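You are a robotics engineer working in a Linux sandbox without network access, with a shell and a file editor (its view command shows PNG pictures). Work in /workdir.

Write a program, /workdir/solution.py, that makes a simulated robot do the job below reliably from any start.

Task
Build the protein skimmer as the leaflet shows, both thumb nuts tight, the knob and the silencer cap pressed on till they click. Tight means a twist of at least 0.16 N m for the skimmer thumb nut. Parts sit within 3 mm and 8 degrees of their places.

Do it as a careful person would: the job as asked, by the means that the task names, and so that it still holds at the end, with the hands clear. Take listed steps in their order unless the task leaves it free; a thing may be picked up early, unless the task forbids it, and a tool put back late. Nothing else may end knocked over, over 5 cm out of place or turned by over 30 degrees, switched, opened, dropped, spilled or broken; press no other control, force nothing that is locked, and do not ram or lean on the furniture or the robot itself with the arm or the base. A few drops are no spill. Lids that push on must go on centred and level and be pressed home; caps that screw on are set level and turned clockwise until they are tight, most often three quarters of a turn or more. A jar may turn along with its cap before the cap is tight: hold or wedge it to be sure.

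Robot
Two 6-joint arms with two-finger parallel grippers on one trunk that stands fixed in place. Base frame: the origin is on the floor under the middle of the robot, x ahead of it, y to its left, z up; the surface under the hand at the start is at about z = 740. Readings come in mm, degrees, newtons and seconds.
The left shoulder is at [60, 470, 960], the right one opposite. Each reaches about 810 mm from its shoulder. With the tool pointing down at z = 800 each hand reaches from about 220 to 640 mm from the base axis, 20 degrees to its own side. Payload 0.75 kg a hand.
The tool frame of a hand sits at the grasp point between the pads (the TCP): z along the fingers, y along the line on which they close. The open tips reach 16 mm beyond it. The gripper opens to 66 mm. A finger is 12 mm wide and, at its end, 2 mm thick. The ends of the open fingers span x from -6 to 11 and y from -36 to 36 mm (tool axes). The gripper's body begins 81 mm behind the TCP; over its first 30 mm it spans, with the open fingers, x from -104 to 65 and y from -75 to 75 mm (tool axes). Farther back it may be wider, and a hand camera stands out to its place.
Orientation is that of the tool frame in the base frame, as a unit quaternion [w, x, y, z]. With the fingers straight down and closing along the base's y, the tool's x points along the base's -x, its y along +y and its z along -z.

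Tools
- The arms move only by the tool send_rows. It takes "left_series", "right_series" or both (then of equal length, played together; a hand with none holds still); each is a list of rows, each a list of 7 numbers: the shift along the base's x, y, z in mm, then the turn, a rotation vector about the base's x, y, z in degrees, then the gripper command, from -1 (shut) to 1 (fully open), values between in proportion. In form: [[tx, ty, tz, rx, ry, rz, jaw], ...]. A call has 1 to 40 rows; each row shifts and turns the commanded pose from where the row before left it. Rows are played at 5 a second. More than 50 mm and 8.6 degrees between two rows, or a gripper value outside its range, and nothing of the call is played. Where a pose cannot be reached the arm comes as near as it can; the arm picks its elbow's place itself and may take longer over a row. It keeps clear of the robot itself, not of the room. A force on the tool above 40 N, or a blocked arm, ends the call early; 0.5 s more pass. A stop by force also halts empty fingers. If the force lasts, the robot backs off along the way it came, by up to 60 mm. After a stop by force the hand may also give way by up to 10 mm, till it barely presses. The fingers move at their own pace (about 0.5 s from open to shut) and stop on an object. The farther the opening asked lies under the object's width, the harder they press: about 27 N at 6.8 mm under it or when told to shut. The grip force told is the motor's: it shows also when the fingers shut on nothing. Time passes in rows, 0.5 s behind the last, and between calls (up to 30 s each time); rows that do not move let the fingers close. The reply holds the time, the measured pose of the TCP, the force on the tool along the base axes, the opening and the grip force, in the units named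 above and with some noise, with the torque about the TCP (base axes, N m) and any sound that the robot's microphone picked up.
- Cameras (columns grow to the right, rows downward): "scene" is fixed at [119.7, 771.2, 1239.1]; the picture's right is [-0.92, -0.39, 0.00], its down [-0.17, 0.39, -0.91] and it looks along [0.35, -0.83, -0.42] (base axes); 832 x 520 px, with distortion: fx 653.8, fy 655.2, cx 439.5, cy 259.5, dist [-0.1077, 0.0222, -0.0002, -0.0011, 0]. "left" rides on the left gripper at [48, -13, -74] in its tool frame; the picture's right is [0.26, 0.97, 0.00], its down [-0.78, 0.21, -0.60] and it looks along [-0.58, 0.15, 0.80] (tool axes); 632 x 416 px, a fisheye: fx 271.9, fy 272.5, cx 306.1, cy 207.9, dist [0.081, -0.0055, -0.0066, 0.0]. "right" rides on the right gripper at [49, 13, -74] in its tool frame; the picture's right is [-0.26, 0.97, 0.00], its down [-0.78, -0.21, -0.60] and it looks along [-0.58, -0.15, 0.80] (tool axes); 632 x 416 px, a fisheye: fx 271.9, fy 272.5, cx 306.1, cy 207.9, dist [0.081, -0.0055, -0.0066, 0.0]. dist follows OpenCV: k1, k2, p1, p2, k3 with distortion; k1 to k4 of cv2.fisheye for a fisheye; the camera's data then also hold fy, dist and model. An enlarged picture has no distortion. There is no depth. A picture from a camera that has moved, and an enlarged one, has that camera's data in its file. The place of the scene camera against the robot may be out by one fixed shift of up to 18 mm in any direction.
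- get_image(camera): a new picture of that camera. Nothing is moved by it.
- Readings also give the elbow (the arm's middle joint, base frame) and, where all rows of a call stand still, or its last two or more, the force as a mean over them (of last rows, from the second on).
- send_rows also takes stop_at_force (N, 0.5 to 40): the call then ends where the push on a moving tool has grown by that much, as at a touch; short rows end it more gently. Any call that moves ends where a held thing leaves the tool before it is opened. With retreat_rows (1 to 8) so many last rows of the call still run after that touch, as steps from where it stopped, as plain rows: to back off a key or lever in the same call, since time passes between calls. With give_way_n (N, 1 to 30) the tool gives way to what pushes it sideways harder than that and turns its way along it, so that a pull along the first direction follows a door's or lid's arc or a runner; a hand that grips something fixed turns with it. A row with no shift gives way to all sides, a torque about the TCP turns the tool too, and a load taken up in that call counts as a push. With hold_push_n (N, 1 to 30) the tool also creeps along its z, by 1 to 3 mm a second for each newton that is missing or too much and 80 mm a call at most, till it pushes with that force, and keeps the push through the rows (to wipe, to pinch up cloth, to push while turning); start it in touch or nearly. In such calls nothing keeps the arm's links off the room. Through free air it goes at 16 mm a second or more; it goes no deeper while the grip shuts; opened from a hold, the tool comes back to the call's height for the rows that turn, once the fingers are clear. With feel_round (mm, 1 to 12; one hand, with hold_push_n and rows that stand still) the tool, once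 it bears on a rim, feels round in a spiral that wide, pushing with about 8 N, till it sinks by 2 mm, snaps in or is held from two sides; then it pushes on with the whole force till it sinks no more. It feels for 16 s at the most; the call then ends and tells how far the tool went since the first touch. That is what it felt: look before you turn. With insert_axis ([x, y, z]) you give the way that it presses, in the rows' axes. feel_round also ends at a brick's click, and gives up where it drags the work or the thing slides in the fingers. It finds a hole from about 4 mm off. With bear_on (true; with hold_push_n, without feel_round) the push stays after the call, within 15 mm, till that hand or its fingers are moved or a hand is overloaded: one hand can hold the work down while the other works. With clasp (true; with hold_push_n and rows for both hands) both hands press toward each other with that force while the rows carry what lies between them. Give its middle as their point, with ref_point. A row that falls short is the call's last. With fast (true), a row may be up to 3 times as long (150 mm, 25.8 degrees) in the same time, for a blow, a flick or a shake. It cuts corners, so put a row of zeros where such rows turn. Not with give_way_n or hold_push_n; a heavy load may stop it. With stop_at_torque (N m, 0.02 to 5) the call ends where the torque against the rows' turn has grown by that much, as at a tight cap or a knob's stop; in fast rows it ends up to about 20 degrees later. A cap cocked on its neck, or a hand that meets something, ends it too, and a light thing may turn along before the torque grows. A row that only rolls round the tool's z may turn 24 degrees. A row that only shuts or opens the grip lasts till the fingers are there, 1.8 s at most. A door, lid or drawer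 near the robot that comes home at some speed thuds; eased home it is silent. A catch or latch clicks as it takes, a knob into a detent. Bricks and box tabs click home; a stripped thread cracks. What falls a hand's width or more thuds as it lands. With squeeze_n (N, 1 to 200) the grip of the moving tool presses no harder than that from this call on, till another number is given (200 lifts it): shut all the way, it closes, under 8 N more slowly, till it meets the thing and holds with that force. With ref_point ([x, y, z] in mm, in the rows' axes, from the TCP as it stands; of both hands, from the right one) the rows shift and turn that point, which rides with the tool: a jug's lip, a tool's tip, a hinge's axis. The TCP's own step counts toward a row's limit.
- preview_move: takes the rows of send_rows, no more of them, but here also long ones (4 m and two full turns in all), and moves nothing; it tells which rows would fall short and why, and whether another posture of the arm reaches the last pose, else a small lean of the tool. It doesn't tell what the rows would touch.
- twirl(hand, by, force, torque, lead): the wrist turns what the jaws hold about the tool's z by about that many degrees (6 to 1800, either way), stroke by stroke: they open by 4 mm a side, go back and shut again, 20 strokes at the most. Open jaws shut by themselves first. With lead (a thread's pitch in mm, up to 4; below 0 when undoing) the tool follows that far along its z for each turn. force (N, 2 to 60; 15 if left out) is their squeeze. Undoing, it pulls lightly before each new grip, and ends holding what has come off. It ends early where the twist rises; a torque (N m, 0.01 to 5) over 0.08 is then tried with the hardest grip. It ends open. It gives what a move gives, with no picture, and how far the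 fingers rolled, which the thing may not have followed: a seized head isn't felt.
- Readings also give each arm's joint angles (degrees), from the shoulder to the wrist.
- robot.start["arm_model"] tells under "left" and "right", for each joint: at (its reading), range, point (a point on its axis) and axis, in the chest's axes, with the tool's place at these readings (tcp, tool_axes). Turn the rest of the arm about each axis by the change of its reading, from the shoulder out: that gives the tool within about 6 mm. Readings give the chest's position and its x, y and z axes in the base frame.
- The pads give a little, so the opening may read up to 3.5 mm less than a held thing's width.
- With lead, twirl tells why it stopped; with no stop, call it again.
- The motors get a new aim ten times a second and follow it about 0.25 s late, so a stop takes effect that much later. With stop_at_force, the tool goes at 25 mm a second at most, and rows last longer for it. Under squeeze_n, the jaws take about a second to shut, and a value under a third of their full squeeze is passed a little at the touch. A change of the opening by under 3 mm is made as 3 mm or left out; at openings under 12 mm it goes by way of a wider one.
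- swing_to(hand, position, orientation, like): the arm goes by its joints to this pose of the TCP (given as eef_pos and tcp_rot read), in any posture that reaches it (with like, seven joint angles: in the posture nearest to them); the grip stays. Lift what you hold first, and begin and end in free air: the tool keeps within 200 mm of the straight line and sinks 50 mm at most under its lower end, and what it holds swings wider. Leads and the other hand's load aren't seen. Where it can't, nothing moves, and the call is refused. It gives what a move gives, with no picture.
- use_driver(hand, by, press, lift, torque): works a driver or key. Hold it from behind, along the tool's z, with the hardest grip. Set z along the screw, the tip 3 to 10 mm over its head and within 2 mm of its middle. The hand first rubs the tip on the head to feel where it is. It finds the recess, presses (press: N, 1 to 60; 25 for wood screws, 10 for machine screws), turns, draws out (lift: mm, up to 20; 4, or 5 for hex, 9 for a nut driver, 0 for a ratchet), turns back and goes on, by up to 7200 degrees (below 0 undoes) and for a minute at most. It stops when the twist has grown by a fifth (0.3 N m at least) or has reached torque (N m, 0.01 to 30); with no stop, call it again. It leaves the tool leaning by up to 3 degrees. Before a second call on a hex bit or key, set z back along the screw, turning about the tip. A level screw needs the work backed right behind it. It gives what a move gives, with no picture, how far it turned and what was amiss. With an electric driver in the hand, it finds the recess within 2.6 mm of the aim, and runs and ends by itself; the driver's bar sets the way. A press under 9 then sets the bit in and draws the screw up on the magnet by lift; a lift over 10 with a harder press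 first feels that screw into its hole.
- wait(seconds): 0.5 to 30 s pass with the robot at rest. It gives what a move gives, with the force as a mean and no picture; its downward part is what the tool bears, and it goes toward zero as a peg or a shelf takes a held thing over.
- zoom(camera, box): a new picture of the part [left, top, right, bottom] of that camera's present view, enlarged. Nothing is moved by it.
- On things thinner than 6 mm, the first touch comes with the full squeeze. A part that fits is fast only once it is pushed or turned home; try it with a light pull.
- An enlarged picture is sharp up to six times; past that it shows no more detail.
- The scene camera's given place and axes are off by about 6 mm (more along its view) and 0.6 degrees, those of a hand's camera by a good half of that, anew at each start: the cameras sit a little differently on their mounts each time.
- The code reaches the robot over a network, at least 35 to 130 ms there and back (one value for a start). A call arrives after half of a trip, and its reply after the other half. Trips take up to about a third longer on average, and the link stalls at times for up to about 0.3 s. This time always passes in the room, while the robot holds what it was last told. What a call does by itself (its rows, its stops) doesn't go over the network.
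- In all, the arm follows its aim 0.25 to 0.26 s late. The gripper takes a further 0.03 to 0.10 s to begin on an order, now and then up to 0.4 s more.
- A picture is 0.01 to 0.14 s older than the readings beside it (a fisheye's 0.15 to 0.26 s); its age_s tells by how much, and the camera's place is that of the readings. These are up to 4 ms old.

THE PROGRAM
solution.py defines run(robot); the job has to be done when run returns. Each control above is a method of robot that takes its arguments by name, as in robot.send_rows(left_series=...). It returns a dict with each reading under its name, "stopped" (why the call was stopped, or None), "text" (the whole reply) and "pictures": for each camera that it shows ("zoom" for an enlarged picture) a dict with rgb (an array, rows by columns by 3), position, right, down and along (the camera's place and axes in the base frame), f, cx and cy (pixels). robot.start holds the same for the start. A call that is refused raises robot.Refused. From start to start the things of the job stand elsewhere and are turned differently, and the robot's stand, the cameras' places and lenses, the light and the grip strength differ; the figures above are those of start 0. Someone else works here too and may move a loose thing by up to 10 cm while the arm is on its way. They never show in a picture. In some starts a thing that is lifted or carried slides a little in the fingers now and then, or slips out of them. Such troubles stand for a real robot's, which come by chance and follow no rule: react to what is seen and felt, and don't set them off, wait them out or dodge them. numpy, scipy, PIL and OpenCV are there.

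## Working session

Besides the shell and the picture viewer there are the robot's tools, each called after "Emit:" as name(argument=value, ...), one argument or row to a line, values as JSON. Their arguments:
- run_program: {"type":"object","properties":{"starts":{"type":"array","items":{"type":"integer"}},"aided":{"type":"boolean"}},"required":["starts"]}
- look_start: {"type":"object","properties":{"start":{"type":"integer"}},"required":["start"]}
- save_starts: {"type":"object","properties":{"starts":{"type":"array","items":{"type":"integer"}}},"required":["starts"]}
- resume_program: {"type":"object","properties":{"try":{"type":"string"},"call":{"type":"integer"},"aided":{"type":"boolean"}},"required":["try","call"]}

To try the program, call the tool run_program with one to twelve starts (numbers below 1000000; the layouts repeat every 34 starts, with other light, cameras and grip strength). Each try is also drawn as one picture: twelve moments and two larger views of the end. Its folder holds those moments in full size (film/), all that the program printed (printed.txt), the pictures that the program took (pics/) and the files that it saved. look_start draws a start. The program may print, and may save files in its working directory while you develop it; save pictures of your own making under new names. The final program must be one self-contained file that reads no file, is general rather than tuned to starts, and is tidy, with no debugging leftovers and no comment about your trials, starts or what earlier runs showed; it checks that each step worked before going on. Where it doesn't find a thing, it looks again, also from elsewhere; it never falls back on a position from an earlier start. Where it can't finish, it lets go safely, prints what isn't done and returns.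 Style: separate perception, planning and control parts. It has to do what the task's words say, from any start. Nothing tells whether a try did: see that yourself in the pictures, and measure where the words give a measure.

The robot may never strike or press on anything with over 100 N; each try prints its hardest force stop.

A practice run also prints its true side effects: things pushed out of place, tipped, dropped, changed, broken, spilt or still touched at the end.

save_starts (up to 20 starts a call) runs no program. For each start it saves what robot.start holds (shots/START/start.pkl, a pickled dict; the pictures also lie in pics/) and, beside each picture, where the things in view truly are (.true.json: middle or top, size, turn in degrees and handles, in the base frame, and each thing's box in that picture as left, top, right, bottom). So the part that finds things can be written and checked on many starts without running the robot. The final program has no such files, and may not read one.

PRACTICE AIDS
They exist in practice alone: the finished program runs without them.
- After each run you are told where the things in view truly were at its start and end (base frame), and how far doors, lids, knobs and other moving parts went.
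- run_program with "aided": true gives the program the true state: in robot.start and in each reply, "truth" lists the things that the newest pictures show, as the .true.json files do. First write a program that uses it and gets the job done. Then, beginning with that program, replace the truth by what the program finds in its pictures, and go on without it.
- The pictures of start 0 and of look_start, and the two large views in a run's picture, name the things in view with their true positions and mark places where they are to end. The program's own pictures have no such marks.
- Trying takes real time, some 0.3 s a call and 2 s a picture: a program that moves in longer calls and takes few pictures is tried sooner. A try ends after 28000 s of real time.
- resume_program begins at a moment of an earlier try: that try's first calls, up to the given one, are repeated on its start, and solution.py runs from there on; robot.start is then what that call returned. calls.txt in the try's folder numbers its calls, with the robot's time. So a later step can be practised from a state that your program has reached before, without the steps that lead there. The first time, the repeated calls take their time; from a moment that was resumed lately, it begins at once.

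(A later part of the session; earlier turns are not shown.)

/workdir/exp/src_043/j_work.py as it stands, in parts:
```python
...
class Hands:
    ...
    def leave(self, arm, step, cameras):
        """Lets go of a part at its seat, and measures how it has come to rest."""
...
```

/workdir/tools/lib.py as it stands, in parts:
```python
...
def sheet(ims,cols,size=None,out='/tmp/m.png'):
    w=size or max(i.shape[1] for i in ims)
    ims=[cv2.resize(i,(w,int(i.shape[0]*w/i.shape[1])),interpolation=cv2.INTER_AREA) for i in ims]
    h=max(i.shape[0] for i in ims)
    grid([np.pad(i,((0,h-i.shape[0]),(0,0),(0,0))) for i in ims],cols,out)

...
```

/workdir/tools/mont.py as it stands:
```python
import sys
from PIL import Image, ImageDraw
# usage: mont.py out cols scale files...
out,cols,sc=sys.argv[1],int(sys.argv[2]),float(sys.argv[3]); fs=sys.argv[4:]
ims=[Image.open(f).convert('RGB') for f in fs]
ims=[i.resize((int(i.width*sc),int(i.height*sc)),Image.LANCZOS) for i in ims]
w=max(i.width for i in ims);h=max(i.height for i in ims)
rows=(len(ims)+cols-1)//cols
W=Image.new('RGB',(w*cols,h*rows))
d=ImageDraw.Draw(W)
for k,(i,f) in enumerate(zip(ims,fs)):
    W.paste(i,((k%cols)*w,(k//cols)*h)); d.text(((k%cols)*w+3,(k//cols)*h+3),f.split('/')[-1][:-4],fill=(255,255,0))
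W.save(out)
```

```bash
cd /workdir && for r in 045_start24 045_start27; do grep -E "TABLE|place|pick|TROUBLE|DONE|GAVE" runs/$r/dbg.txt; done; cat runs/043_start24/printed.txt; ls runs/043_start24 runs/043_start24/film; ls runs/043_start24/pics | wc -l; cat tools/l.sh tools/f.sh tools/tt.py tools/rp.py tools/lib.py
```

```text
91 119| TABLE [[825.0, -668.0], [868.0, -530.0], [868.0, 526.0], [822.0, 622.0], [306.0, 621.0], [309.0, -672.0], [654.0, -674.0]]
91 119| place [380.   0.] -90 from [467.37 -40.96] -92
91 119| pick second nut right lean 0 cost 0.0
110 151| pick base right lean 28 cost 1.5
126 178| pick large seal left lean 0 cost 2.0
293 357| pick pump right lean 34 cost 2.7
328 398| pick bubble plate left lean 39 cost 3.6
362 444| pick body tube left lean 7 cost 0.1
411 500| pick cone plate left lean 14 cost 0.5
449 547| pick first nut right lean 7 cost 4.0
471 609| pick first nut right lean 52 cost 9.7
489 668| pick first nut left lean 21 cost 0.8
508 694| pick first nut left lean 0 cost 0.1
640 967| pick second nut right lean 0 cost 0.2
771 1236| pick air pipe right lean 34 cost 3.5
887 1375| ALL DONE
94 120| TABLE [[658.0, -720.0], [814.0, -658.0], [868.0, -484.0], [868.0, 470.0], [854.0, 508.0], [316.0, 512.0], [304.0, -702.0], [327.0, -720.0]]
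94 120| place [ 380. -100.] -90 from [ 495.73 -132.91] -83
94 120| pick pump right lean 0 cost 0.0
114 153| pick first nut left lean 7 cost 0.1
117 158| TROUBLE the first nut is not where it was
135 187| pick first nut right lean 0 cost 0.0
155 211| pick base right lean 0 cost 0.0
172 238| pick large seal left lean 34 cost 10.5
260 361| pick pump right lean 7 cost 0.2
296 398| ALL DONE
the left arm finds no free way; looking again
not found: base; looking again
not found: base; looking again
not found: base, air pipe; looking again
not found: base, air pipe; looking again
not found: base, air pipe; looking again
not found: base, air pipe; looking again
not found: base, air pipe; looking again
not found: base, air pipe; looking again
not found: base, air pipe; looking again
not found: base, air pipe; looking again
Giving up: the air pipe could not be put in its place
Not done: air pipe, outlet pipe, silencer, knob, foam, silencer cap, neck tube, small seal, collection cup, cup lid
runs/043_start24:
calls.txt
film
film.png
pics
printed.txt
solution.py

runs/043_start24/film:
00_0s.png
01_48s.png
02_119s.png
03_211s.png
04_406s.png
05_702s.png
06_977s.png
07_1212s.png
08_1660s.png
09_2041s.png
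10_2652s.png
11_2928s.png
1222
# usage: l.sh RUN [from [to]] : log without fit lines (F=1 with)
cd /workdir; r=$(ls -d runs/$1* | head -1); awk -v a=${2:-0} -v b=${3:-99999} '$1>=a && $1<=b || !/^[0-9]+ [0-9]+\|/' $r/dbg.txt | { [ -n "$F" ] && cat || grep -v '   fit '; } | grep -v 'hardest at [0-9]* N$' | grep -v '^ *[~^]*$' | tr -s ' ' | cut -c1-${W:-150}
# usage: f.sh run cols scale n1 n2 ...  (a-b = range)
cd /workdir; r=$(ls -d runs/$1* | head -1); c=$2; s=$3; shift 3; F=""
for n in "$@"; do for k in $(seq ${n%-*} ${n#*-}); do f=$r/fits/$(printf %04d $k).jpg; [ -f $f ] && F="$F $f"; done; done
python3 tools/mont.py /tmp/m.png $c $s $F
# usage: tt.py RUN a b name.. : absolute truth with tilt whenever it changes
from lib import *
run=sorted(glob.glob('/workdir/runs/'+sys.argv[1]))[-1].split('/')[-1]; last={}
for e in load(run):
    if e['rep'].get('truth') and int(sys.argv[2])<=e['n']<=int(sys.argv[3]):
        T={NAMES.get(n,n):t for n,t in truth(e['rep']).items()}
        for m in sys.argv[4:]:
            if m in T:
                v=(T[m]['centre'],T[m].get('tilt'),T[m]['yaw'])
                if last.get(m)!=v[:2]: print(e['n'],m,*v); last[m]=v[:2]
"""replay from a checkpoint offline: from rp import *; w,J=resume(run,n)"""
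from lib import *
def resume(run,n):
    r=Replay(run); r.k=n; r.n=n; rep=[e for e in r.L[:n+1] if e['call']!='zoom'][-1]['rep']; r.start=rep
    DBG['f']=sys.stdout; w=restore(r,run,n); return w,Job(w)
import sys,glob,os
sys.path.insert(0,'/workdir/tools')
for _f in sorted(glob.glob('/workdir/src/*.py'))+['/workdir/exp/common.py']:
    exec(compile(open(_f).read(),_f,'exec'))
from plot import panel,grid
def load(run): return pickle.load(open(f'/workdir/runs/{run}/log.pkl','rb'))
def rgb(d): return dict(d,rgb=cv2.imdecode(d['rgb'],1)) if d['rgb'].ndim<3 else d
def sheet(ims,cols,size=None,out='/tmp/m.png'):
    w=size or max(i.shape[1] for i in ims)
    ims=[cv2.resize(i,(w,int(i.shape[0]*w/i.shape[1])),interpolation=cv2.INTER_AREA) for i in ims]
    h=max(i.shape[0] for i in ims)
    grid([np.pad(i,((0,h-i.shape[0]),(0,0),(0,0))) for i in ims],cols,out)

class Replay:
    Refused=RuntimeError
    def __init__(s,run): s.L=load(run); s.start=s.L[0]['rep']; s.k=0
    def __getattr__(s,name):
        def f(**kw):
            s.k+=1; e=s.L[s.k]; assert e['call']==name,(s.k,name,e['call']); return dict(e['rep'],pictures={c:rgb(p) for c,p in e['rep']['pictures'].items()})
        return f
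def views(run,name,lo=0,hi=1e9):
    L={e['n']:e for e in load(run)}; V=[]
    for v in pickle.load(open(f'/workdir/runs/{run}/fits.pkl','rb')):
        if v['name']==name and lo<=v['n']<=hi:
            v['pic']=Picture(rgb(L[v['n']]['rep']['pictures']['zoom']),v['table']); v['others']=[(SHAPES[s] if isinstance(s,str) else [Block(m,c) for m,c in s],T,True) for s,T in v['others']]; V.append(v)
    return V
```

```bash
cd /workdir && head -c 1500 runs/043_start24/calls.txt; echo; sed -n '88,135p' runs/043_start24/calls.txt | cut -c1-200; ls runs/043_start24/pics | head -8; cat runs/043_start24/pics/$(ls runs/043_start24/pics | grep json | sed -n 10p); free -m
```

```text
1 0.9 s swing_to
2 1.7 s swing_to
3 4.9 s send_rows
4 6.0 s wait
5 6.1 s zoom
6 8.1 s send_rows
7 9.2 s wait
8 9.3 s zoom
9 11.2 s send_rows
10 12.3 s wait
11 12.4 s zoom
12 15.1 s send_rows
13 16.2 s wait
14 16.3 s zoom
15 19.2 s send_rows
16 20.4 s wait
17 20.5 s zoom
18 23.5 s send_rows
19 24.6 s wait
20 24.7 s zoom
21 28.6 s send_rows
22 29.7 s wait
23 29.8 s zoom
24 35.8 s send_rows
25 37.0 s wait
26 37.1 s zoom
27 40.4 s send_rows
28 41.5 s wait
29 41.6 s zoom
30 44.9 s send_rows
31 47.8 s send_rows
32 48.9 s wait
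33 49.0 s zoom
34 52.8 s send_rows
35 53.9 s wait
36 54.0 s zoom
37 60.2 s send_rows
38 61.3 s wait
39 61.4 s zoom
40 64.3 s send_rows
41 65.5 s wait
42 65.5 s zoom
43 68.5 s send_rows
44 70.3 s send_rows
45 71.4 s wait
46 71.5 s zoom
47 74.0 s send_rows
48 75.1 s wait
49 75.2 s zoom
50 77.0 s send_rows
51 78.1 s wait
52 78.2 s zoom
53 80.3 s send_rows
54 81.4 s wait
55 81.5 s zoom
56 83.3 s send_rows
57 84.4 s wait
58 84.5 s zoom
59 86.2 s send_rows
60 87.3 s wait
61 87.4 s zoom
62 89.2 s send_rows
63 90.3 s wait
64 90.4 s zoom
65 92.5 s send_rows
66 93.5 s wait
67 93.7 s zoom
68 95.5 s send_rows
69 96.6 s wait
70 96.7 s zoom
71 99.2 s send_rows
72 100.2 s wait
73 100.6 s zoom
74 102.5 s send_rows
75 103.5 s wait
76 103.6 s zoom
77 105.8 s send_rows
78 106.9 s wait
79 107.0 s zoom
80 108.8 s send_rows
81 109.9 s wait
82 110.0 s zoom
83 111.7 s send_rows
84 112.8 s wait
85 112.9 s zoom
86 114.7 s send_rows
87 115.8 s wait
88 115.9 s zoom
89 118.0 s send_rows
9
88 115.9 s zoom
89 118.0 s send_rows
90 119.0 s wait
91 119.1 s zoom
92 137.2 s send_rows
93 138.3 s wait
94 138.4 s zoom
95 139.8 s send_rows
96 140.8 s send_rows
97 141.6 s send_rows
98 142.6 s send_rows
99 144.0 s send_rows
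100 146.1 s wait
101 146.2 s zoom
102 154.8 s send_rows
103 155.9 s wait
104 156.0 s zoom
105 157.5 s send_rows
106 158.7 s send_rows
107 159.7 s send_rows
108 161.3 s send_rows
109 162.4 s wait
110 162.5 s zoom
111 167.2 s send_rows
112 168.3 s wait
113 168.4 s zoom
114 169.8 s send_rows
115 173.8 s send_rows
116 174.8 s send_rows
117 175.7 s send_rows
118 177.2 s send_rows
119 178.6 s send_rows
120 180.7 s send_rows
121 181.9 s send_rows
122 183.1 s send_rows
123 184.1 s send_rows
124 184.9 s send_rows
125 189.3 s send_rows
126 190.4 s wait
127 190.5 s zoom
128 195.5 s send_rows
129 198.1 s send_rows
130 199.2 s wait
131 199.3 s zoom
132 200.8 s send_rows
133 201.8 s send_rows
134 202.6 s send_rows
135 203.4 s send_rows
000_left.json
000_left.png
000_right.json
000_right.png
000_scene.json
000_scene.png
006_zoom.json
006_zoom.png
{"position": [348.1, -16.5, 1093.1], "right": [-0.7672, 0.5488, -0.332], "down": [0.4149, 0.8193, 0.3956], "along": [0.4892, 0.1657, -0.8563], "f": 597.6, "cx": 365.9, "cy": 517.0, "age_s": 0.161}               total        used        free      shared  buff/cache   available
Mem:            3984         353        3451          13         426        3631
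Swap:              0           0           0
```

```bash
cd /workdir && python3 tools/mont.py /tmp/m.png 3 0.7 runs/043_start24/film/0[2-7]*.png
```

```text
(no output)
```

View /tmp/m.png

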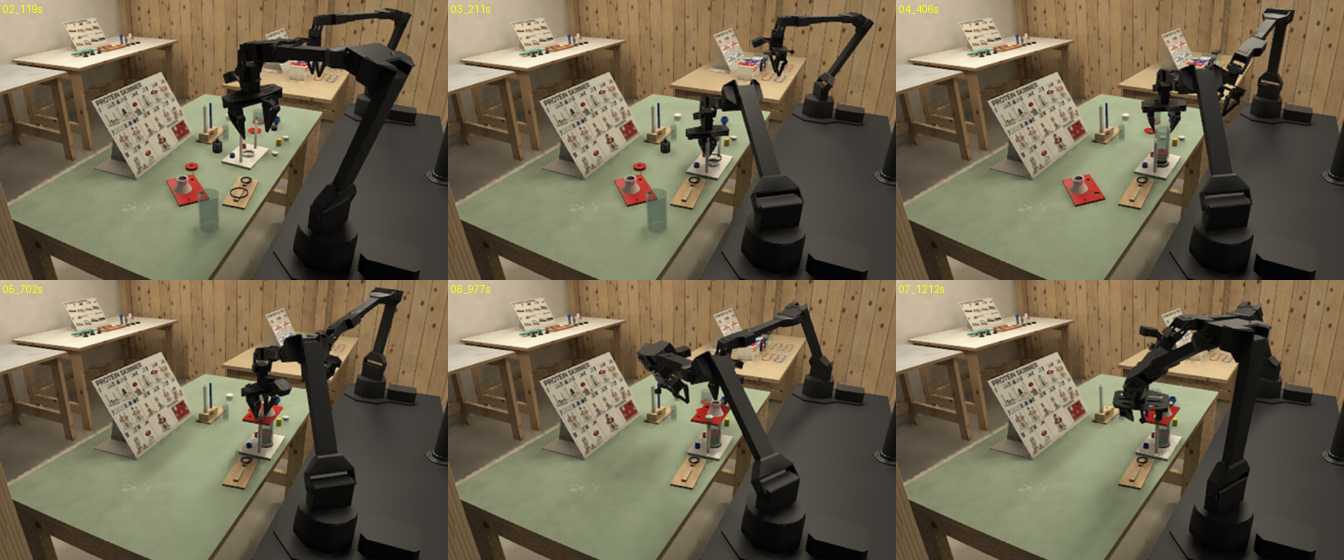

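```bash
cd /workdir && cat > /tmp/tab.py <<'E'
import sys; sys.path.insert(0,'/workdir/tools')
from lib import *
import json
run=sys.argv[1]; d='/workdir/runs/%s/pics/'%run
fs=sorted(glob.glob(d+'*_zoom.json'),key=lambda s:int(s.split('/')[-1].split('_')[0]))
fs=[f for f in fs if int(sys.argv[2])<=int(f.split('/')[-1].split('_')[0])<=int(sys.argv[3])]
ims=[]
for f in fs:
    im=cv2.imread(f[:-4]+'png'); print(f[-14:],im.shape); ims.append(im)
sheet(ims,6,300)
E
python3 /tmp/tab.py 043_start24 45 93
```

```text
/045_zoom.json (632, 632, 3)
/049_zoom.json (632, 632, 3)
/053_zoom.json (632, 632, 3)
/058_zoom.json (632, 632, 3)
/061_zoom.json (632, 632, 3)
/065_zoom.json (632, 632, 3)
/068_zoom.json (632, 632, 3)
/072_zoom.json (632, 632, 3)
/075_zoom.json (632, 632, 3)
/079_zoom.json (632, 632, 3)
/082_zoom.json (632, 632, 3)
/086_zoom.json (632, 632, 3)
/089_zoom.json (632, 632, 3)
/093_zoom.json (632, 632, 3)
```

View /tmp/m.png

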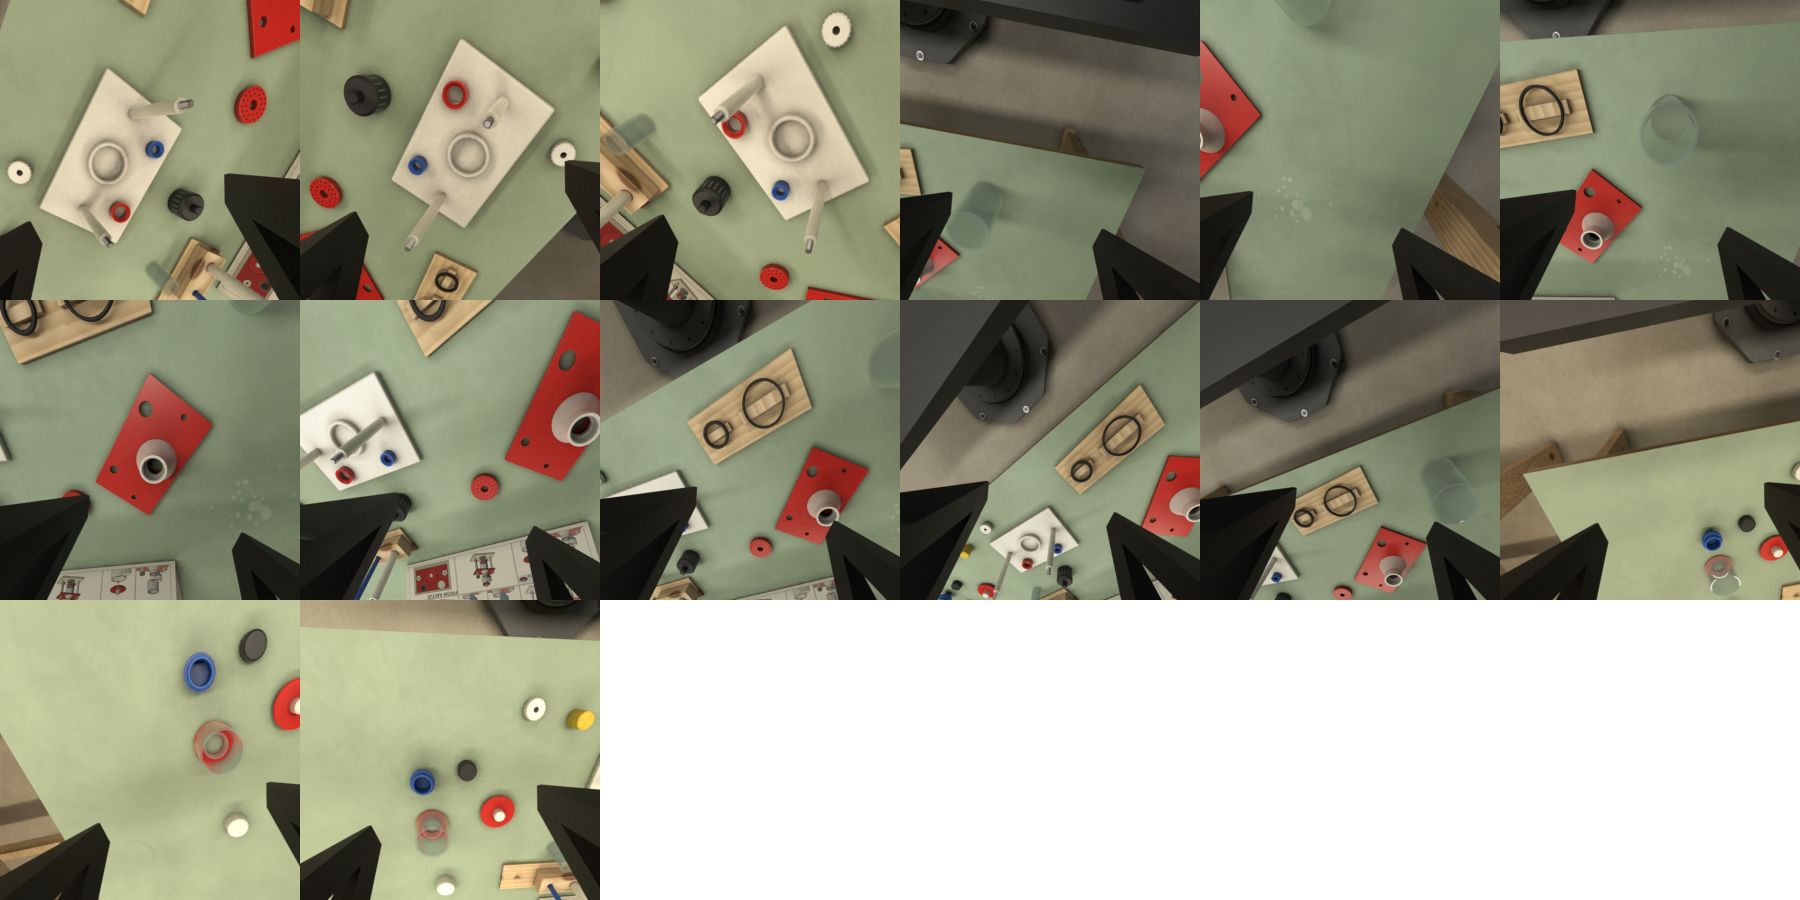

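```bash
cd /workdir && ls runs/045_start24/film; python3 - <<'E'
import cv2,glob,numpy as np
a=[cv2.imread(f)[150:450,300:620] for f in sorted(glob.glob('runs/043_start24/film/*'))[2:8]]
b=[cv2.imread(f)[150:450,300:620] for f in sorted(glob.glob('runs/045_start24/film/*'))[2:8]]
im=np.vstack([np.hstack(a),np.hstack(b)]); cv2.imwrite('/tmp/m.png',im)
E
```

```text
00_0s.png
01_48s.png
02_83s.png
03_141s.png
04_199s.png
05_310s.png
06_427s.png
07_677s.png
08_792s.png
09_978s.png
10_1146s.png
11_1376s.png
```

View /tmp/m.png

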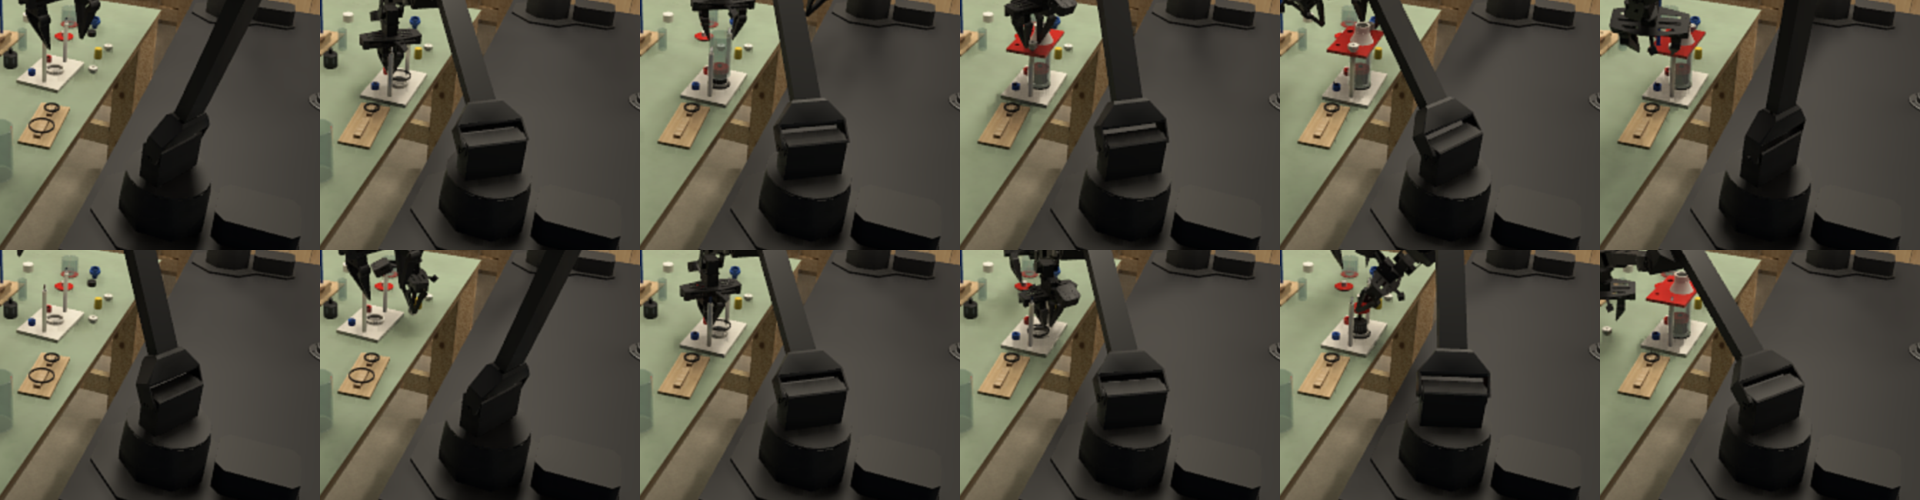

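```bash
cd /workdir && awk '$2>1100 && $2<1500' runs/043_start24/calls.txt | awk '{printf "%s:%d%s ", $1,$2,substr($4,1,2)} END {print ""}'; python3 - <<'E'
import glob
z=[l.split() for l in open('runs/043_start24/calls.txt') if 'zoom' in l]
fs=sorted(glob.glob('runs/043_start24/pics/*_zoom.png'),key=lambda s:int(s.split('/')[-1].split('_')[0]))
print(len(z),len(fs))
print([(c[0],c[1],f.split('/')[-1][:-9]) for c,f in zip(z,fs) if 1100<float(c[1])<1500])
E
```

```text
650:1104se 651:1105se 652:1106se 653:1107se 654:1108se 655:1109se 656:1124se 657:1125se 658:1126se 659:1127wa 660:1127zo 661:1128zo 662:1128zo 663:1137se 664:1138se 665:1139se 666:1140se 667:1141se 668:1150se 669:1151sw 670:1152se 671:1153se 672:1154wa 673:1155zo 674:1155zo 675:1156zo 676:1162se 677:1163se 678:1164se 679:1165se 680:1166se 681:1167se 682:1168se 683:1169wa 684:1170zo 685:1170zo 686:1171zo 687:1179se 688:1180wa 689:1180zo 690:1182se 691:1183se 692:1184se 693:1185se 694:1186se 695:1186se 696:1187se 697:1188se 698:1189se 699:1190se 700:1192se 701:1193wa 702:1193zo 703:1198se 704:1201se 705:1205se 706:1206wa 707:1206zo 708:1206zo 709:1207zo 710:1209se 711:1209se 712:1211se 713:1212wa 714:1212zo 715:1213zo 716:1213zo 717:1215se 718:1216se 719:1218se 720:1219se 721:1220se 722:1222se 723:1223se 724:1225se 725:1226se 726:1227wa 727:1227zo 728:1228zo 729:1228zo 730:1229se 731:1231se 732:1232wa 733:1232zo 734:1232zo 735:1233zo 736:1234se 737:1235se 738:1237se 739:1238se 740:1239se 741:1241se 742:1242se 743:1243se 744:1245se 745:1246se 746:1247se 747:1249wa 748:1249zo 749:1249zo 750:1250zo 751:1254se 752:1257se 753:1258wa 754:1258zo 755:1260se 756:1261se 757:1262se 758:1264se 759:1265wa 760:1266zo 761:1268se 762:1269se 763:1273se 764:1274se 765:1275se 766:1276se 767:1277sw 768:1281se 769:1282wa 770:1282zo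 771:1288se 772:1290wa 773:1290zo 774:1293se 775:1294wa 776:1294zo 777:1297se 778:1298wa 779:1298zo 780:1301se 781:1303wa 782:1303zo 783:1305se 784:1306wa 785:1306zo 786:1312se 787:1313wa 788:1313zo 789:1322se 790:1323wa 791:1323zo 792:1330se 793:1331wa 794:1331zo 795:1333se 796:1334wa 797:1334zo 798:1336se 799:1337wa 800:1338zo 801:1340se 802:1341wa 803:1341zo 804:1343se 805:1344wa 806:1344zo 807:1346se 808:1347wa 809:1347zo 810:1349se 811:1350wa 812:1350zo 813:1352se 814:1353wa 815:1353zo 816:1356se 817:1357wa 818:1358zo 819:1360se 820:1361wa 821:1361zo 822:1363se 823:1364wa 824:1364zo 825:1366se 826:1368wa 827:1368zo 828:1370se 829:1371wa 830:1371zo 831:1372se 832:1373wa 833:1374zo 834:1375se 835:1377wa 836:1377zo 837:1379se 838:1380wa 839:1380zo 840:1384se 841:1385wa 842:1386zo 843:1388se 844:1389wa 845:1389zo 846:1391se 847:1393wa 848:1393zo 849:1395se 850:1396wa 851:1396zo 852:1398se 853:1399wa 854:1399zo 855:1401se 856:1402wa 857:1402zo 858:1404se 859:1405wa 860:1405zo 861:1407se 862:1409wa 863:1409zo 864:1410se 865:1411wa 866:1412zo 867:1414se 868:1415wa 869:1415zo 870:1417se 871:1419wa 872:1419zo 873:1421se 874:1422wa 875:1422zo 876:1424se 877:1425wa 878:1425zo 879:1427se 880:1428wa 881:1428zo 882:1431se 883:1433se 884:1434wa 885:1434zo 886:1436se 887:1437wa 888:1438zo 889:1442se 890:1443se 891:1444se 892:1445se 893:1447se 894:1449wa 895:1449zo 896:1453se 897:1454wa 898:1454zo 899:1461se 900:1462wa 901:1462zo 902:1465se 903:1466wa 904:1466zo 905:1469se 906:1470wa 907:1470zo 908:1473se 909:1474wa 910:1474zo 911:1479se 912:1480sw 913:1487se 914:1489wa 915:1489zo 916:1492se 917:1495se 918:1496wa 919:1497zo 
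608 608
[('660', '1127.4', '716'), ('661', '1128.1', '717'), ('662', '1128.4', '718'), ('673', '1155.0', '730'), ('674', '1155.7', '731'), ('675', '1156.0', '732'), ('684', '1170.0', '741'), ('685', '1170.6', '742'), ('686', '1171.0', '743'), ('689', '1180.8', '746'), ('702', '1193.8', '759'), ('707', '1206.5', '764'), ('708', '1206.9', '765'), ('709', '1207.4', '766'), ('714', '1212.9', '772'), ('715', '1213.2', '773'), ('716', '1213.6', '774'), ('727', '1227.6', '785'), ('728', '1228.0', '786'), ('729', '1228.3', '787'), ('733', '1232.3', '791'), ('734', '1232.6', '792'), ('735', '1233.1', '793'), ('748', '1249.1', '806'), ('749', '1249.7', '807'), ('750', '1250.2', '808'), ('754', '1258.8', '812'), ('760', '1266.0', '818'), ('770', '1282.5', '829'), ('773', '1290.1', '832'), ('776', '1294.6', '835'), ('779', '1298.8', '838'), ('782', '1303.0', '841'), ('785', '1306.4', '844'), ('788', '1313.8', '847'), ('791', '1323.8', '850'), ('794', '1331.2', '853'), ('797', '1334.9', '856'), ('800', '1338.0', '859'), ('803', '1341.3', '862'), ('806', '1344.3', '866'), ('809', '1347.2', '869'), ('812', '1350.2', '872'), ('815', '1353.5', '875'), ('818', '1358.0', '878'), ('821', '1361.7', '881'), ('824', '1364.8', '884'), ('827', '1368.1', '887'), ('830', '1371.2', '890'), ('833', '1374.0', '893'), ('836', '1377.1', '896'), ('839', '1380.3', '899'), ('842', '1386.0', '902'), ('845', '1389.4', '905'), ('848', '1393.1', '908'), ('851', '1396.4', '911'), ('854', '1399.5', '914'), ('857', '1402.8', '917'), ('860', '1405.8', '920'), ('863', '1409.1', '923'), ('866', '1412.0', '926'), ('869', '1415.7', '930'), ('872', '1419.1', '933'), ('875', '1422.4', '936'), ('878', '1425.5', '939'), ('881', '1428.8', '942'), ('885', '1434.3', '946'), ('888', '1438.0', '949'), ('895', '1449.2', '956'),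 ('898', '1454.4', '959'), ('901', '1462.4', '962'), ('904', '1466.7', '965'), ('907', '1470.9', '968'), ('910', '1474.2', '971'), ('915', '1489.1', '977'), ('919', '1497.0', '981')]
```

```bash
cd /workdir && python3 - <<'E'
import sys; sys.path.insert(0,'tools')
from lib import *
ims=[]
for k in (746,759,764,765,773,786,792,793,806,807,808,812,818,829,832):
    im=cv2.imread('runs/043_start24/pics/%03d_zoom.png'%k); cv2.putText(im,str(k),(5,40),0,1.3,(0,255,0),3); ims.append(im)
sheet(ims,5,360)
E
```

```text
(no output)
```

View /tmp/m.png

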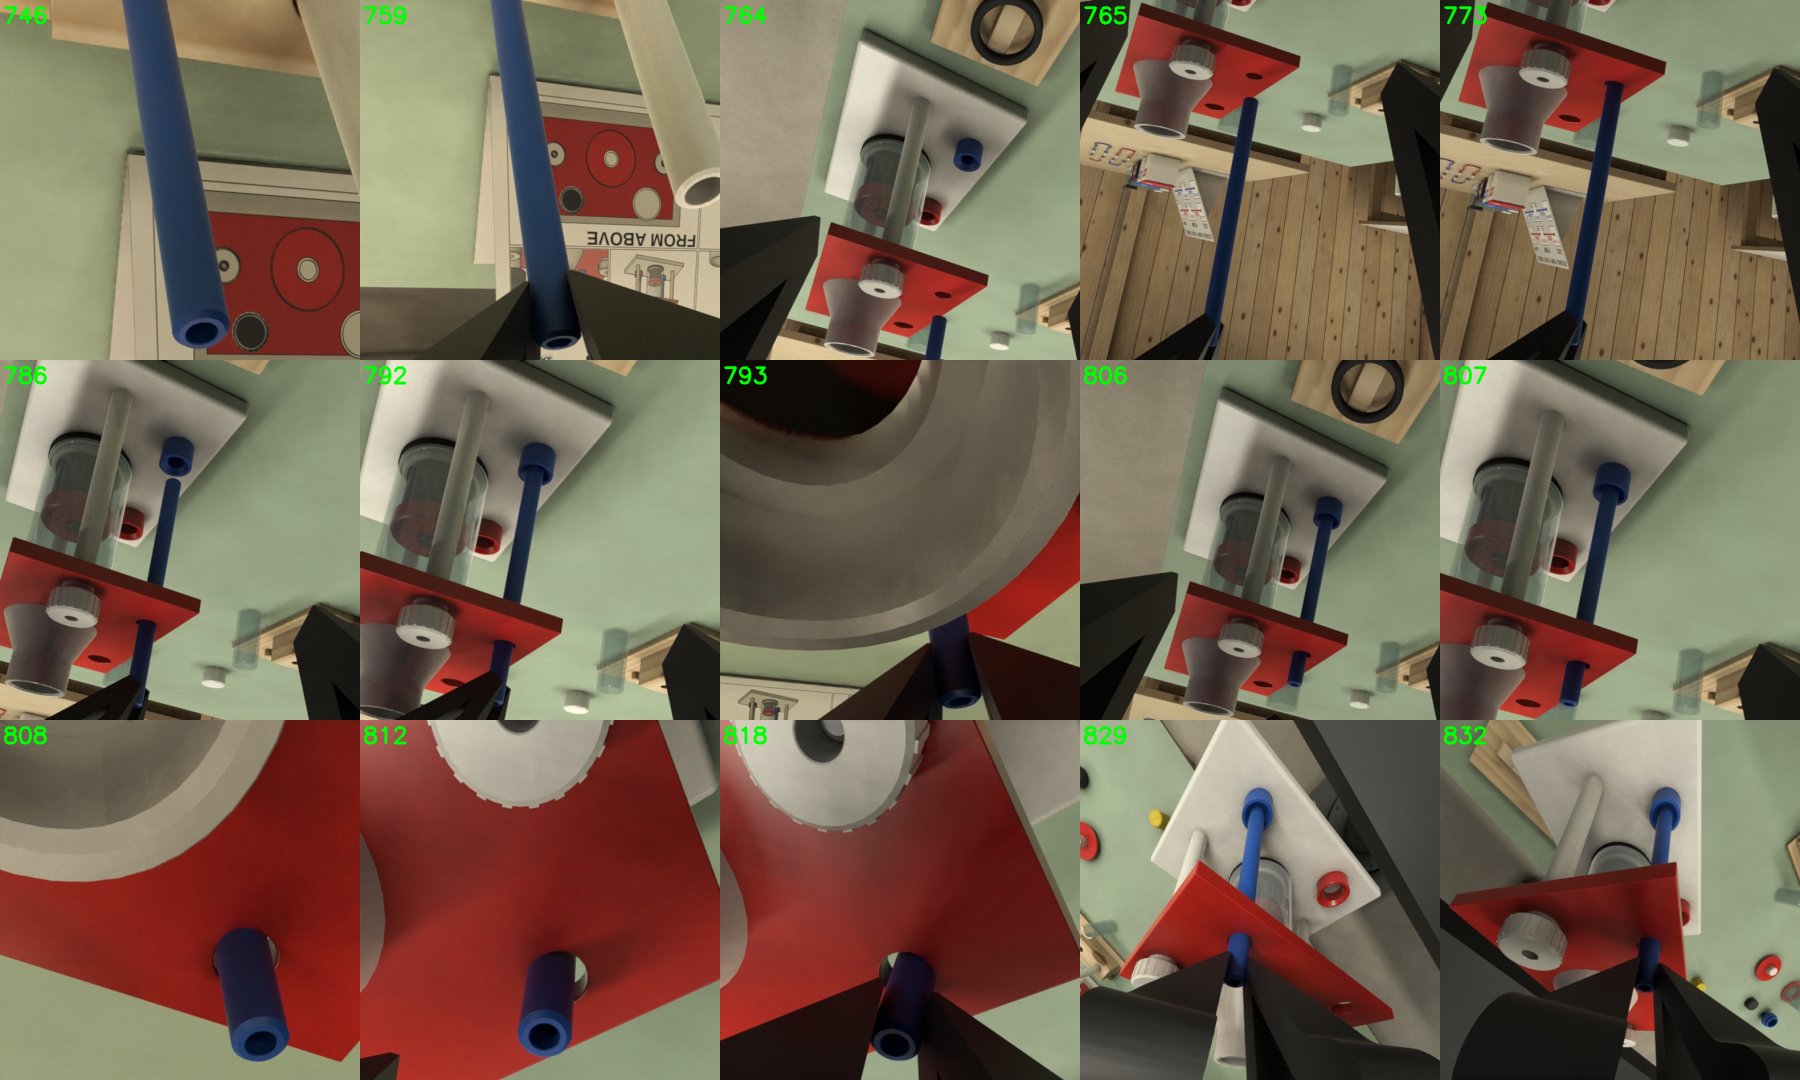

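```bash
cd /workdir
F=1 sh tools/l.sh 045_start24 771 860 | cut -c1-130
```

```text
771 1236| fit right cone plate q0.92 n295 [-0.3 -0.4 0.1 -0. -0. 0.2]
771 1236| fit right base q0.58 n134 [-0.1 -0.3 0.1 -0.1 0. -0. ]
771 1236| fit right second nut q0.58 n332 [-0.1 0. 0.1 -0. -0. 0. ]
771 1236| CHECKPOINT 7 air pipe
771 1236| pick air pipe right lean 34 cost 3.5
774 1246| fit right air pipe q0.77 n384 [ 2.1 -0.5 0.1 -0.1 -0.2 0.3]
783 1255| at [ 0.15 -0.13 -1.35 -0.11 0.06 -0.02]
784 1256| width 8.4
787 1260| fit right air pipe q0.82 n403 [ 0.7 0.5 0.7 0.1 -0.1 0. ]
792 1272| fit left base q0.60 n450 [-0.6 -0.4 -0.2 0. 0. 0.1]
793 1272| fit left cone plate q0.84 n450 [ 0.4 -0.3 -0.1 0. -0.1 -0. ]
793 1272| fit left air pipe q0.91 n173 [-0.6 -0.8 0.7 -0.3 0.2 0.1]
794 1272| fit right cone plate q0.97 n18 [-0.2 -0. -0. 0. 0. -0. ]
794 1272| fit right base q0.00 n0 [0. 0. 0. 0. 0. 0.]
794 1272| fit right air pipe q0.89 n412 [-0.5 0.7 -0.1 0.3 0.1 -0.3]
794 1272| measured [ 0.26 -0.13 140.4 ] tilt 0.2 F [4.2 6.1 1.2]
796 1275| aligned [0. 0.] [ -0.4 -0.27 125.48]
797 1277| landed [ -0.84 -0.76 122.27] [1.9 4.8 4. ]
798 1278| pushed 1 [ 0.42 -0.93 118.02] [2.4 5.1 4. ]
800 1279| fit left base q0.59 n450 [-0.3 0. -0.2 0.1 0. -0. ]
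801 1279| fit left cone plate q0.81 n450 [ 0.3 -0.3 -0.2 0. -0.1 -0. ]
801 1279| fit left air pipe q0.88 n178 [-0.1 -0.4 -0.4 -0.1 -0. 0. ]
802 1279| fit right cone plate q0.99 n46 [ 0.2 0. 0. -0. -0. 0. ]
802 1279| fit right base q0.00 n0 [0. 0. 0. 0. 0. 0.]
802 1279| fit right air pipe q0.86 n410 [-0.1 0.2 -0.3 0.1 0. -0.1]
802 1279| measured [ 0.5 -1.23 117.59] tilt 0.2 F [3. 4.9 3.3]
803 1281| sink 0.0 [ 0.47 0.09 85.56] [2.4 4.3 3.7]
804 1282| sink 0.0 [ 0.93 -0.53 77.38] [0.6 0.6 1.4]
805 1284| sink 0.0 [-0.42 -0.69 66.57] [0.9 0.9 3.9]
806 1285| sink 0.0 [ 0.16 0.27 56.44] [1.4 3. 4.8]
807 1287| sink 0.0 [ 0.23 -0.07 48.24] [0.9 1.5 3.3]
808 1288| sink 0.0 [ 0.9 -0.5 37.2] [1.3 0.5 4.2]
809 1290| sink 0.0 [-0.59 0.44 27.07] [1.4 1.8 3.9]
810 1291| sink 0.0 [-0.13 0.06 16.31] [0.8 2.1 4. ]
811 1292| sink 0.0 [0.15 0.32 6.51] [0.9 1.5 2.8]
812 1294| sink 0.0 [ 0.2 -0.27 0.3 ] [1.4 1.4 2.9]
814 1295| fit left base q0.58 n450 [ 0.3 0. -0. 0. -0. 0. ]
815 1295| fit left cone plate q0.81 n450 [ 0.1 -0.1 -0. 0. -0.1 -0. ]
815 1295| fit left air pipe q0.89 n171 [ 0.1 0.4 -0.3 0.1 -0. -0. ]
816 1295| fit right cone plate q0.78 n450 [-0. 0. 0.4 0.1 -0.1 0. ]
816 1295| fit right base q0.00 n0 [0. 0. 0. 0. 0. 0.]
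816 1295| fit right air pipe q0.74 n207 [ 0.1 -0.1 -0. -0.1 -0. -0. ]
816 1295| measured [ 0.48 0.49 27.41] tilt 0.2 F [1.1 1.4 3.5]
817 1297| aligned [0. 0.] [ 0.69 1.24 17.63]
818 1298| landed [-1.48 -0.47 11.63] [-0.2 1.1 3.4]
820 1300| fit left base q0.56 n450 [-0.1 0.1 -0.1 0. -0. 0. ]
821 1300| fit left cone plate q0.86 n397 [ 0.1 -0.1 0. 0. -0.1 -0.1]
821 1300| fit left air pipe q0.87 n181 [-0.3 0. -0.2 -0. 0.1 -0. ]
822 1300| fit right cone plate q0.73 n450 [-0.1 0.3 0.4 0.1 -0. 0.1]
822 1300| fit right base q0.00 n0 [0. 0. 0. 0. 0. 0.]
822 1300| fit right air pipe q0.73 n136 [-0. 0.1 0.2 0. 0. -0. ]
822 1300| measured [-1.15 -0.92 11.02] tilt 0.4 F [0.4 0.1 2.8]
823 1302| sink 0.0 [0.8 1.18 9.98] [1. 1.3 8.6]
824 1303| sink 5.0 [-0.8 -0.82 10.03] [ 8.3 10.8 3.4]
825 1304| sink 10.0 [ 0.43 -0.35 9.7 ] [-0.6 -1.8 13.1]
826 1306| sink 15.0 [-0.56 -1.87 6.78] [ 7.4 10.2 17.3]
827 1307| sink 15.0 [-0.68 -2.07 5.69] [ 4.6 5.7 20.4]
828 1308| sink 20.0 [-0.32 -1.98 2.02] [ 2. -0.4 20. ]
833 1313| fit left base q0.55 n450 [ 0.2 -0.2 -0.1 0. -0. -0.2]
834 1313| fit left cone plate q0.90 n399 [ 0.1 -0.1 -0.1 0. -0.1 -0. ]
834 1313| fit left air pipe q0.87 n187 [ 6.3 2.4 0.4 1.1 -2.5 -0. ]
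835 1313| fit right cone plate q0.85 n285 [ 0.2 -0.6 -0.3 -0. -0.1 0. ]
835 1313| fit right base q0.00 n0 [0. 0. 0. 0. 0. 0.]
835 1313| fit right air pipe q0.67 n196 [ 0.1 -0.3 -0.2 -0.3 -0.1 -0.2]
835 1313| FITTED air pipe [ 0.02 -0.39 2.23] tilt 0.7 False
835 1313| push air pipe left lean 0
841 1328| fit right base q0.50 n450 [ 0.7 0. 0. -0.1 0. -0. ]
842 1328| fit right cone plate q0.89 n354 [ 0. -0.3 0. -0. -0.2 0. ]
842 1328| fit right air pipe q0.45 n178 [-0.2 0.9 1.3 0.5 0.5 2. ]
843 1328| fit left cone plate q0.62 n301 [ 0.2 -0. 0.2 -0. 0. -0. ]
843 1328| fit left base q0.63 n115 [-0.1 0.2 0.3 0. 0. -0. ]
843 1328| fit left air pipe q0.55 n102 [-0.1 0. -0.2 -0. -0.1 -0.3]
849 1334| sink 0.0 [0.24 0.33 2.91] [ 10.9 -13.9 1.3]
850 1336| sink 5.0 [0.45 0.17 2.8 ] [-4.2 7. 6.3]
851 1337| sink 10.0 [0.31 1.01 2.78] [ 9.4 -9.4 11. ]
852 1338| sink 15.0 [0.52 0.32 2.6 ] [-4.9 7.6 15.7]
853 1339| sink 20.0 [0.63 0.28 0.58] [ 0. 3.4 20.4]
854 1341| sink 20.0 [0.58 0.42 0.55] [-6.5 9.5 19.2]
855 1342| sink 25.0 [0.38 1.64 0.47] [ 1.9 0.9 17.1]
856 1345| sink 30.0 [0.82 0.71 0.49] [-8.5 11.6 26.1]
860 1348| fit right base q0.51 n450 [-0.3 -0.1 -0.2 -0. 0. 0.1]
```

```bash
cd /workdir && grep -h -E "FITTED (air|outlet) pipe" runs/03[5-9]*/dbg.txt runs/04*/dbg.txt | cut -d'|' -f2 | tr -s ' ' | awk '{printf "%s; ", $0} END {print ""}' | sed 's/ FITTED //g; s/ pipe//g; s/False//g; s/tilt/t/g' | cut -c1-4000
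```

```text
air [-0.89 -1.36 10.49] t 0.5 ; outlet [0.12 1.1 1.6 ] t 0.8 ; air [ 0.04 -0.21 6.56] t 0.7 ; outlet [ 0.99 -0.41 0.26] t 0.6 ; air [0.4 0.09 0.3 ] t 0.3 ; outlet [-0.1 0.01 4.38] t 0.6 ; air [-0.33 -0.28 1.66] t 0.6 ; outlet [1.23 0.13 0.51] t 0.3 ; air [-2.75 -0.23 -0.01] t 0.2 ; outlet [-0.22 0.03 -0.08] t 0.6 ; air [0.54 0.07 0.62] t 0.4 ; outlet [ 0.83 -0.38 6.67] t 0.2 ; air [0.34 0.26 1.66] t 0.2 ; outlet [-0.11 0.07 1.05] t 0.0 ; air [0.49 0.07 0.83] t 0.4 ; outlet [ 2.06 -0.11 0.4 ] t 0.4 ; air [-0.51 -0.52 0.15] t 0.3 ; outlet [-0.08 0.11 6.48] t 0.1 ; air [2.23 0.33 0.4 ] t 0.8 ; outlet [0.68 0.09 7.05] t 0.3 ; air [-0.07 -0.05 0.82] t 0.0 ; outlet [-1.35 0.35 2.3 ] t 0.2 ; air [0.74 0.36 0.5 ] t 0.3 ; outlet [ 0.74 -0.07 0.35] t 0.2 ; air [ 0.05 -0.05 8.49] t 0.2 ; outlet [-0.13 -0.12 6.92] t 0.2 ; air [-0.01 0.95 2.08] t 0.1 ; outlet [-0.88 0.42 0.12] t 0.4 ; air [ 1.51 -0.38 10.4 ] t 0.1 ; outlet [0.1 0.26 1.19] t 0.3 ; air [-0.17 -0.27 0.24] t 0.6 ; outlet [ 0.99 -0.4 0.69] t 0.1 ; air [ 0.64 -0.62 9.83] t 0.4 ; outlet [0.23 0.04 0.13] t 0.2 ; air [1.92 0.3 5.84] t 0.5 ; outlet [-0.58 0.02 6.08] t 0.1 ; air [ 0.07 -0.21 0.17] t 0.7 ; outlet [ 0.6 -0.29 6.53] t 0.4 ; air [-0.29 -0.38 6.13] t 0.5 ; outlet [ 1.38 -0.49 0.33] t 0.1 ; air [ 0.94 -0.17 10.25] t 0.0 ; outlet [ 1.64 -0.51 0.23] t 0.3 ; air [0.57 0.11 0.48] t 0.2 ; outlet [-0.57 0.44 6.3 ] t 0.5 ; air [-1.94 -0.45 7.02] t 0.3 ; outlet [ 0.15 -0.01 1. ] t 0.4 ; air [0.63 0.43 7.1 ] t 0.4 ; outlet [0.79 0.21 5.74] t 0.3 ; air [0.86 0.28 0.9 ] t 0.4 ; outlet [0.99 0.05 1.32] t 0.2 ; air [-0.11 -0.09 0.89] t 0.3 ; outlet [0.53 0.3 1.5 ] t 0.4 ; air [-0.16 -0.75 8.11] t 0.6 ; outlet [0.04 0.05 1.36] t 0.5 ; air [0.38 0.22 0.58] t 0.5 ; outlet [0.06 0.28 7.11] t 0.1 ; air [ 0.75 -0.01 1.22]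 t 0.2 ; outlet [0.37 0.11 6.01] t 0.3 ; air [-0.06 0.02 2.04] t 0.3 ; outlet [-0.44 -0.78 7.12] t 0.0 ; air [ 0.03 -0.19 0.47] t 0.4 ; outlet [ 0.27 -0. 1.53] t 0.3 ; air [ 0.02 -0.39 2.23] t 0.7 ; 
```

```bash
cd /workdir
cat runs/043_start27/printed.txt; cat > tools/zs.py <<'E'
"""zs.py RUN t0 t1 [cols size every]: sheet of the zoom pictures of a (clean) run between two robot times"""
from lib import *
d='/workdir/runs/'+sys.argv[1]
z=[l.split() for l in open(d+'/calls.txt') if 'zoom' in l]
fs=sorted(glob.glob(d+'/pics/*_zoom.png'),key=lambda s:int(s.split('/')[-1].split('_')[0]))
a=[int(v) for v in sys.argv[2:]]+[6,300,1][len(sys.argv)-4:]; ims=[]
for c,f in zip(z,fs):
    if a[0]<=float(c[1])<=a[1]:
        im=cv2.imread(f); cv2.putText(im,'%s %ds'%(c[0],float(c[1])),(5,40),0,1.3,(0,255,0),3); ims.append(im)
print(len(ims)); sheet(ims[::a[4]],a[2],a[3])
E
python3 tools/zs.py 043_start27 121 330 6 300
```

```text
the base is not seen where it should be; looking again
the right hand met something; looking again
the right hand met something; looking again
the right hand met something; looking again
the right hand met something; looking again
the right hand met something; looking again
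the right hand met something; looking again
the right hand met something; looking again
the right hand met something; looking again
the right hand met something; looking again
the right hand met something; looking again
Giving up: the large seal could not be put in its place
there is no free place for the large seal
Not done: large seal, pump, bubble plate, body tube, cone plate, first nut, second nut, air pipe, outlet pipe, silencer, knob, foam, silencer cap, neck tube, small seal, collection cup, cup lid
21
```

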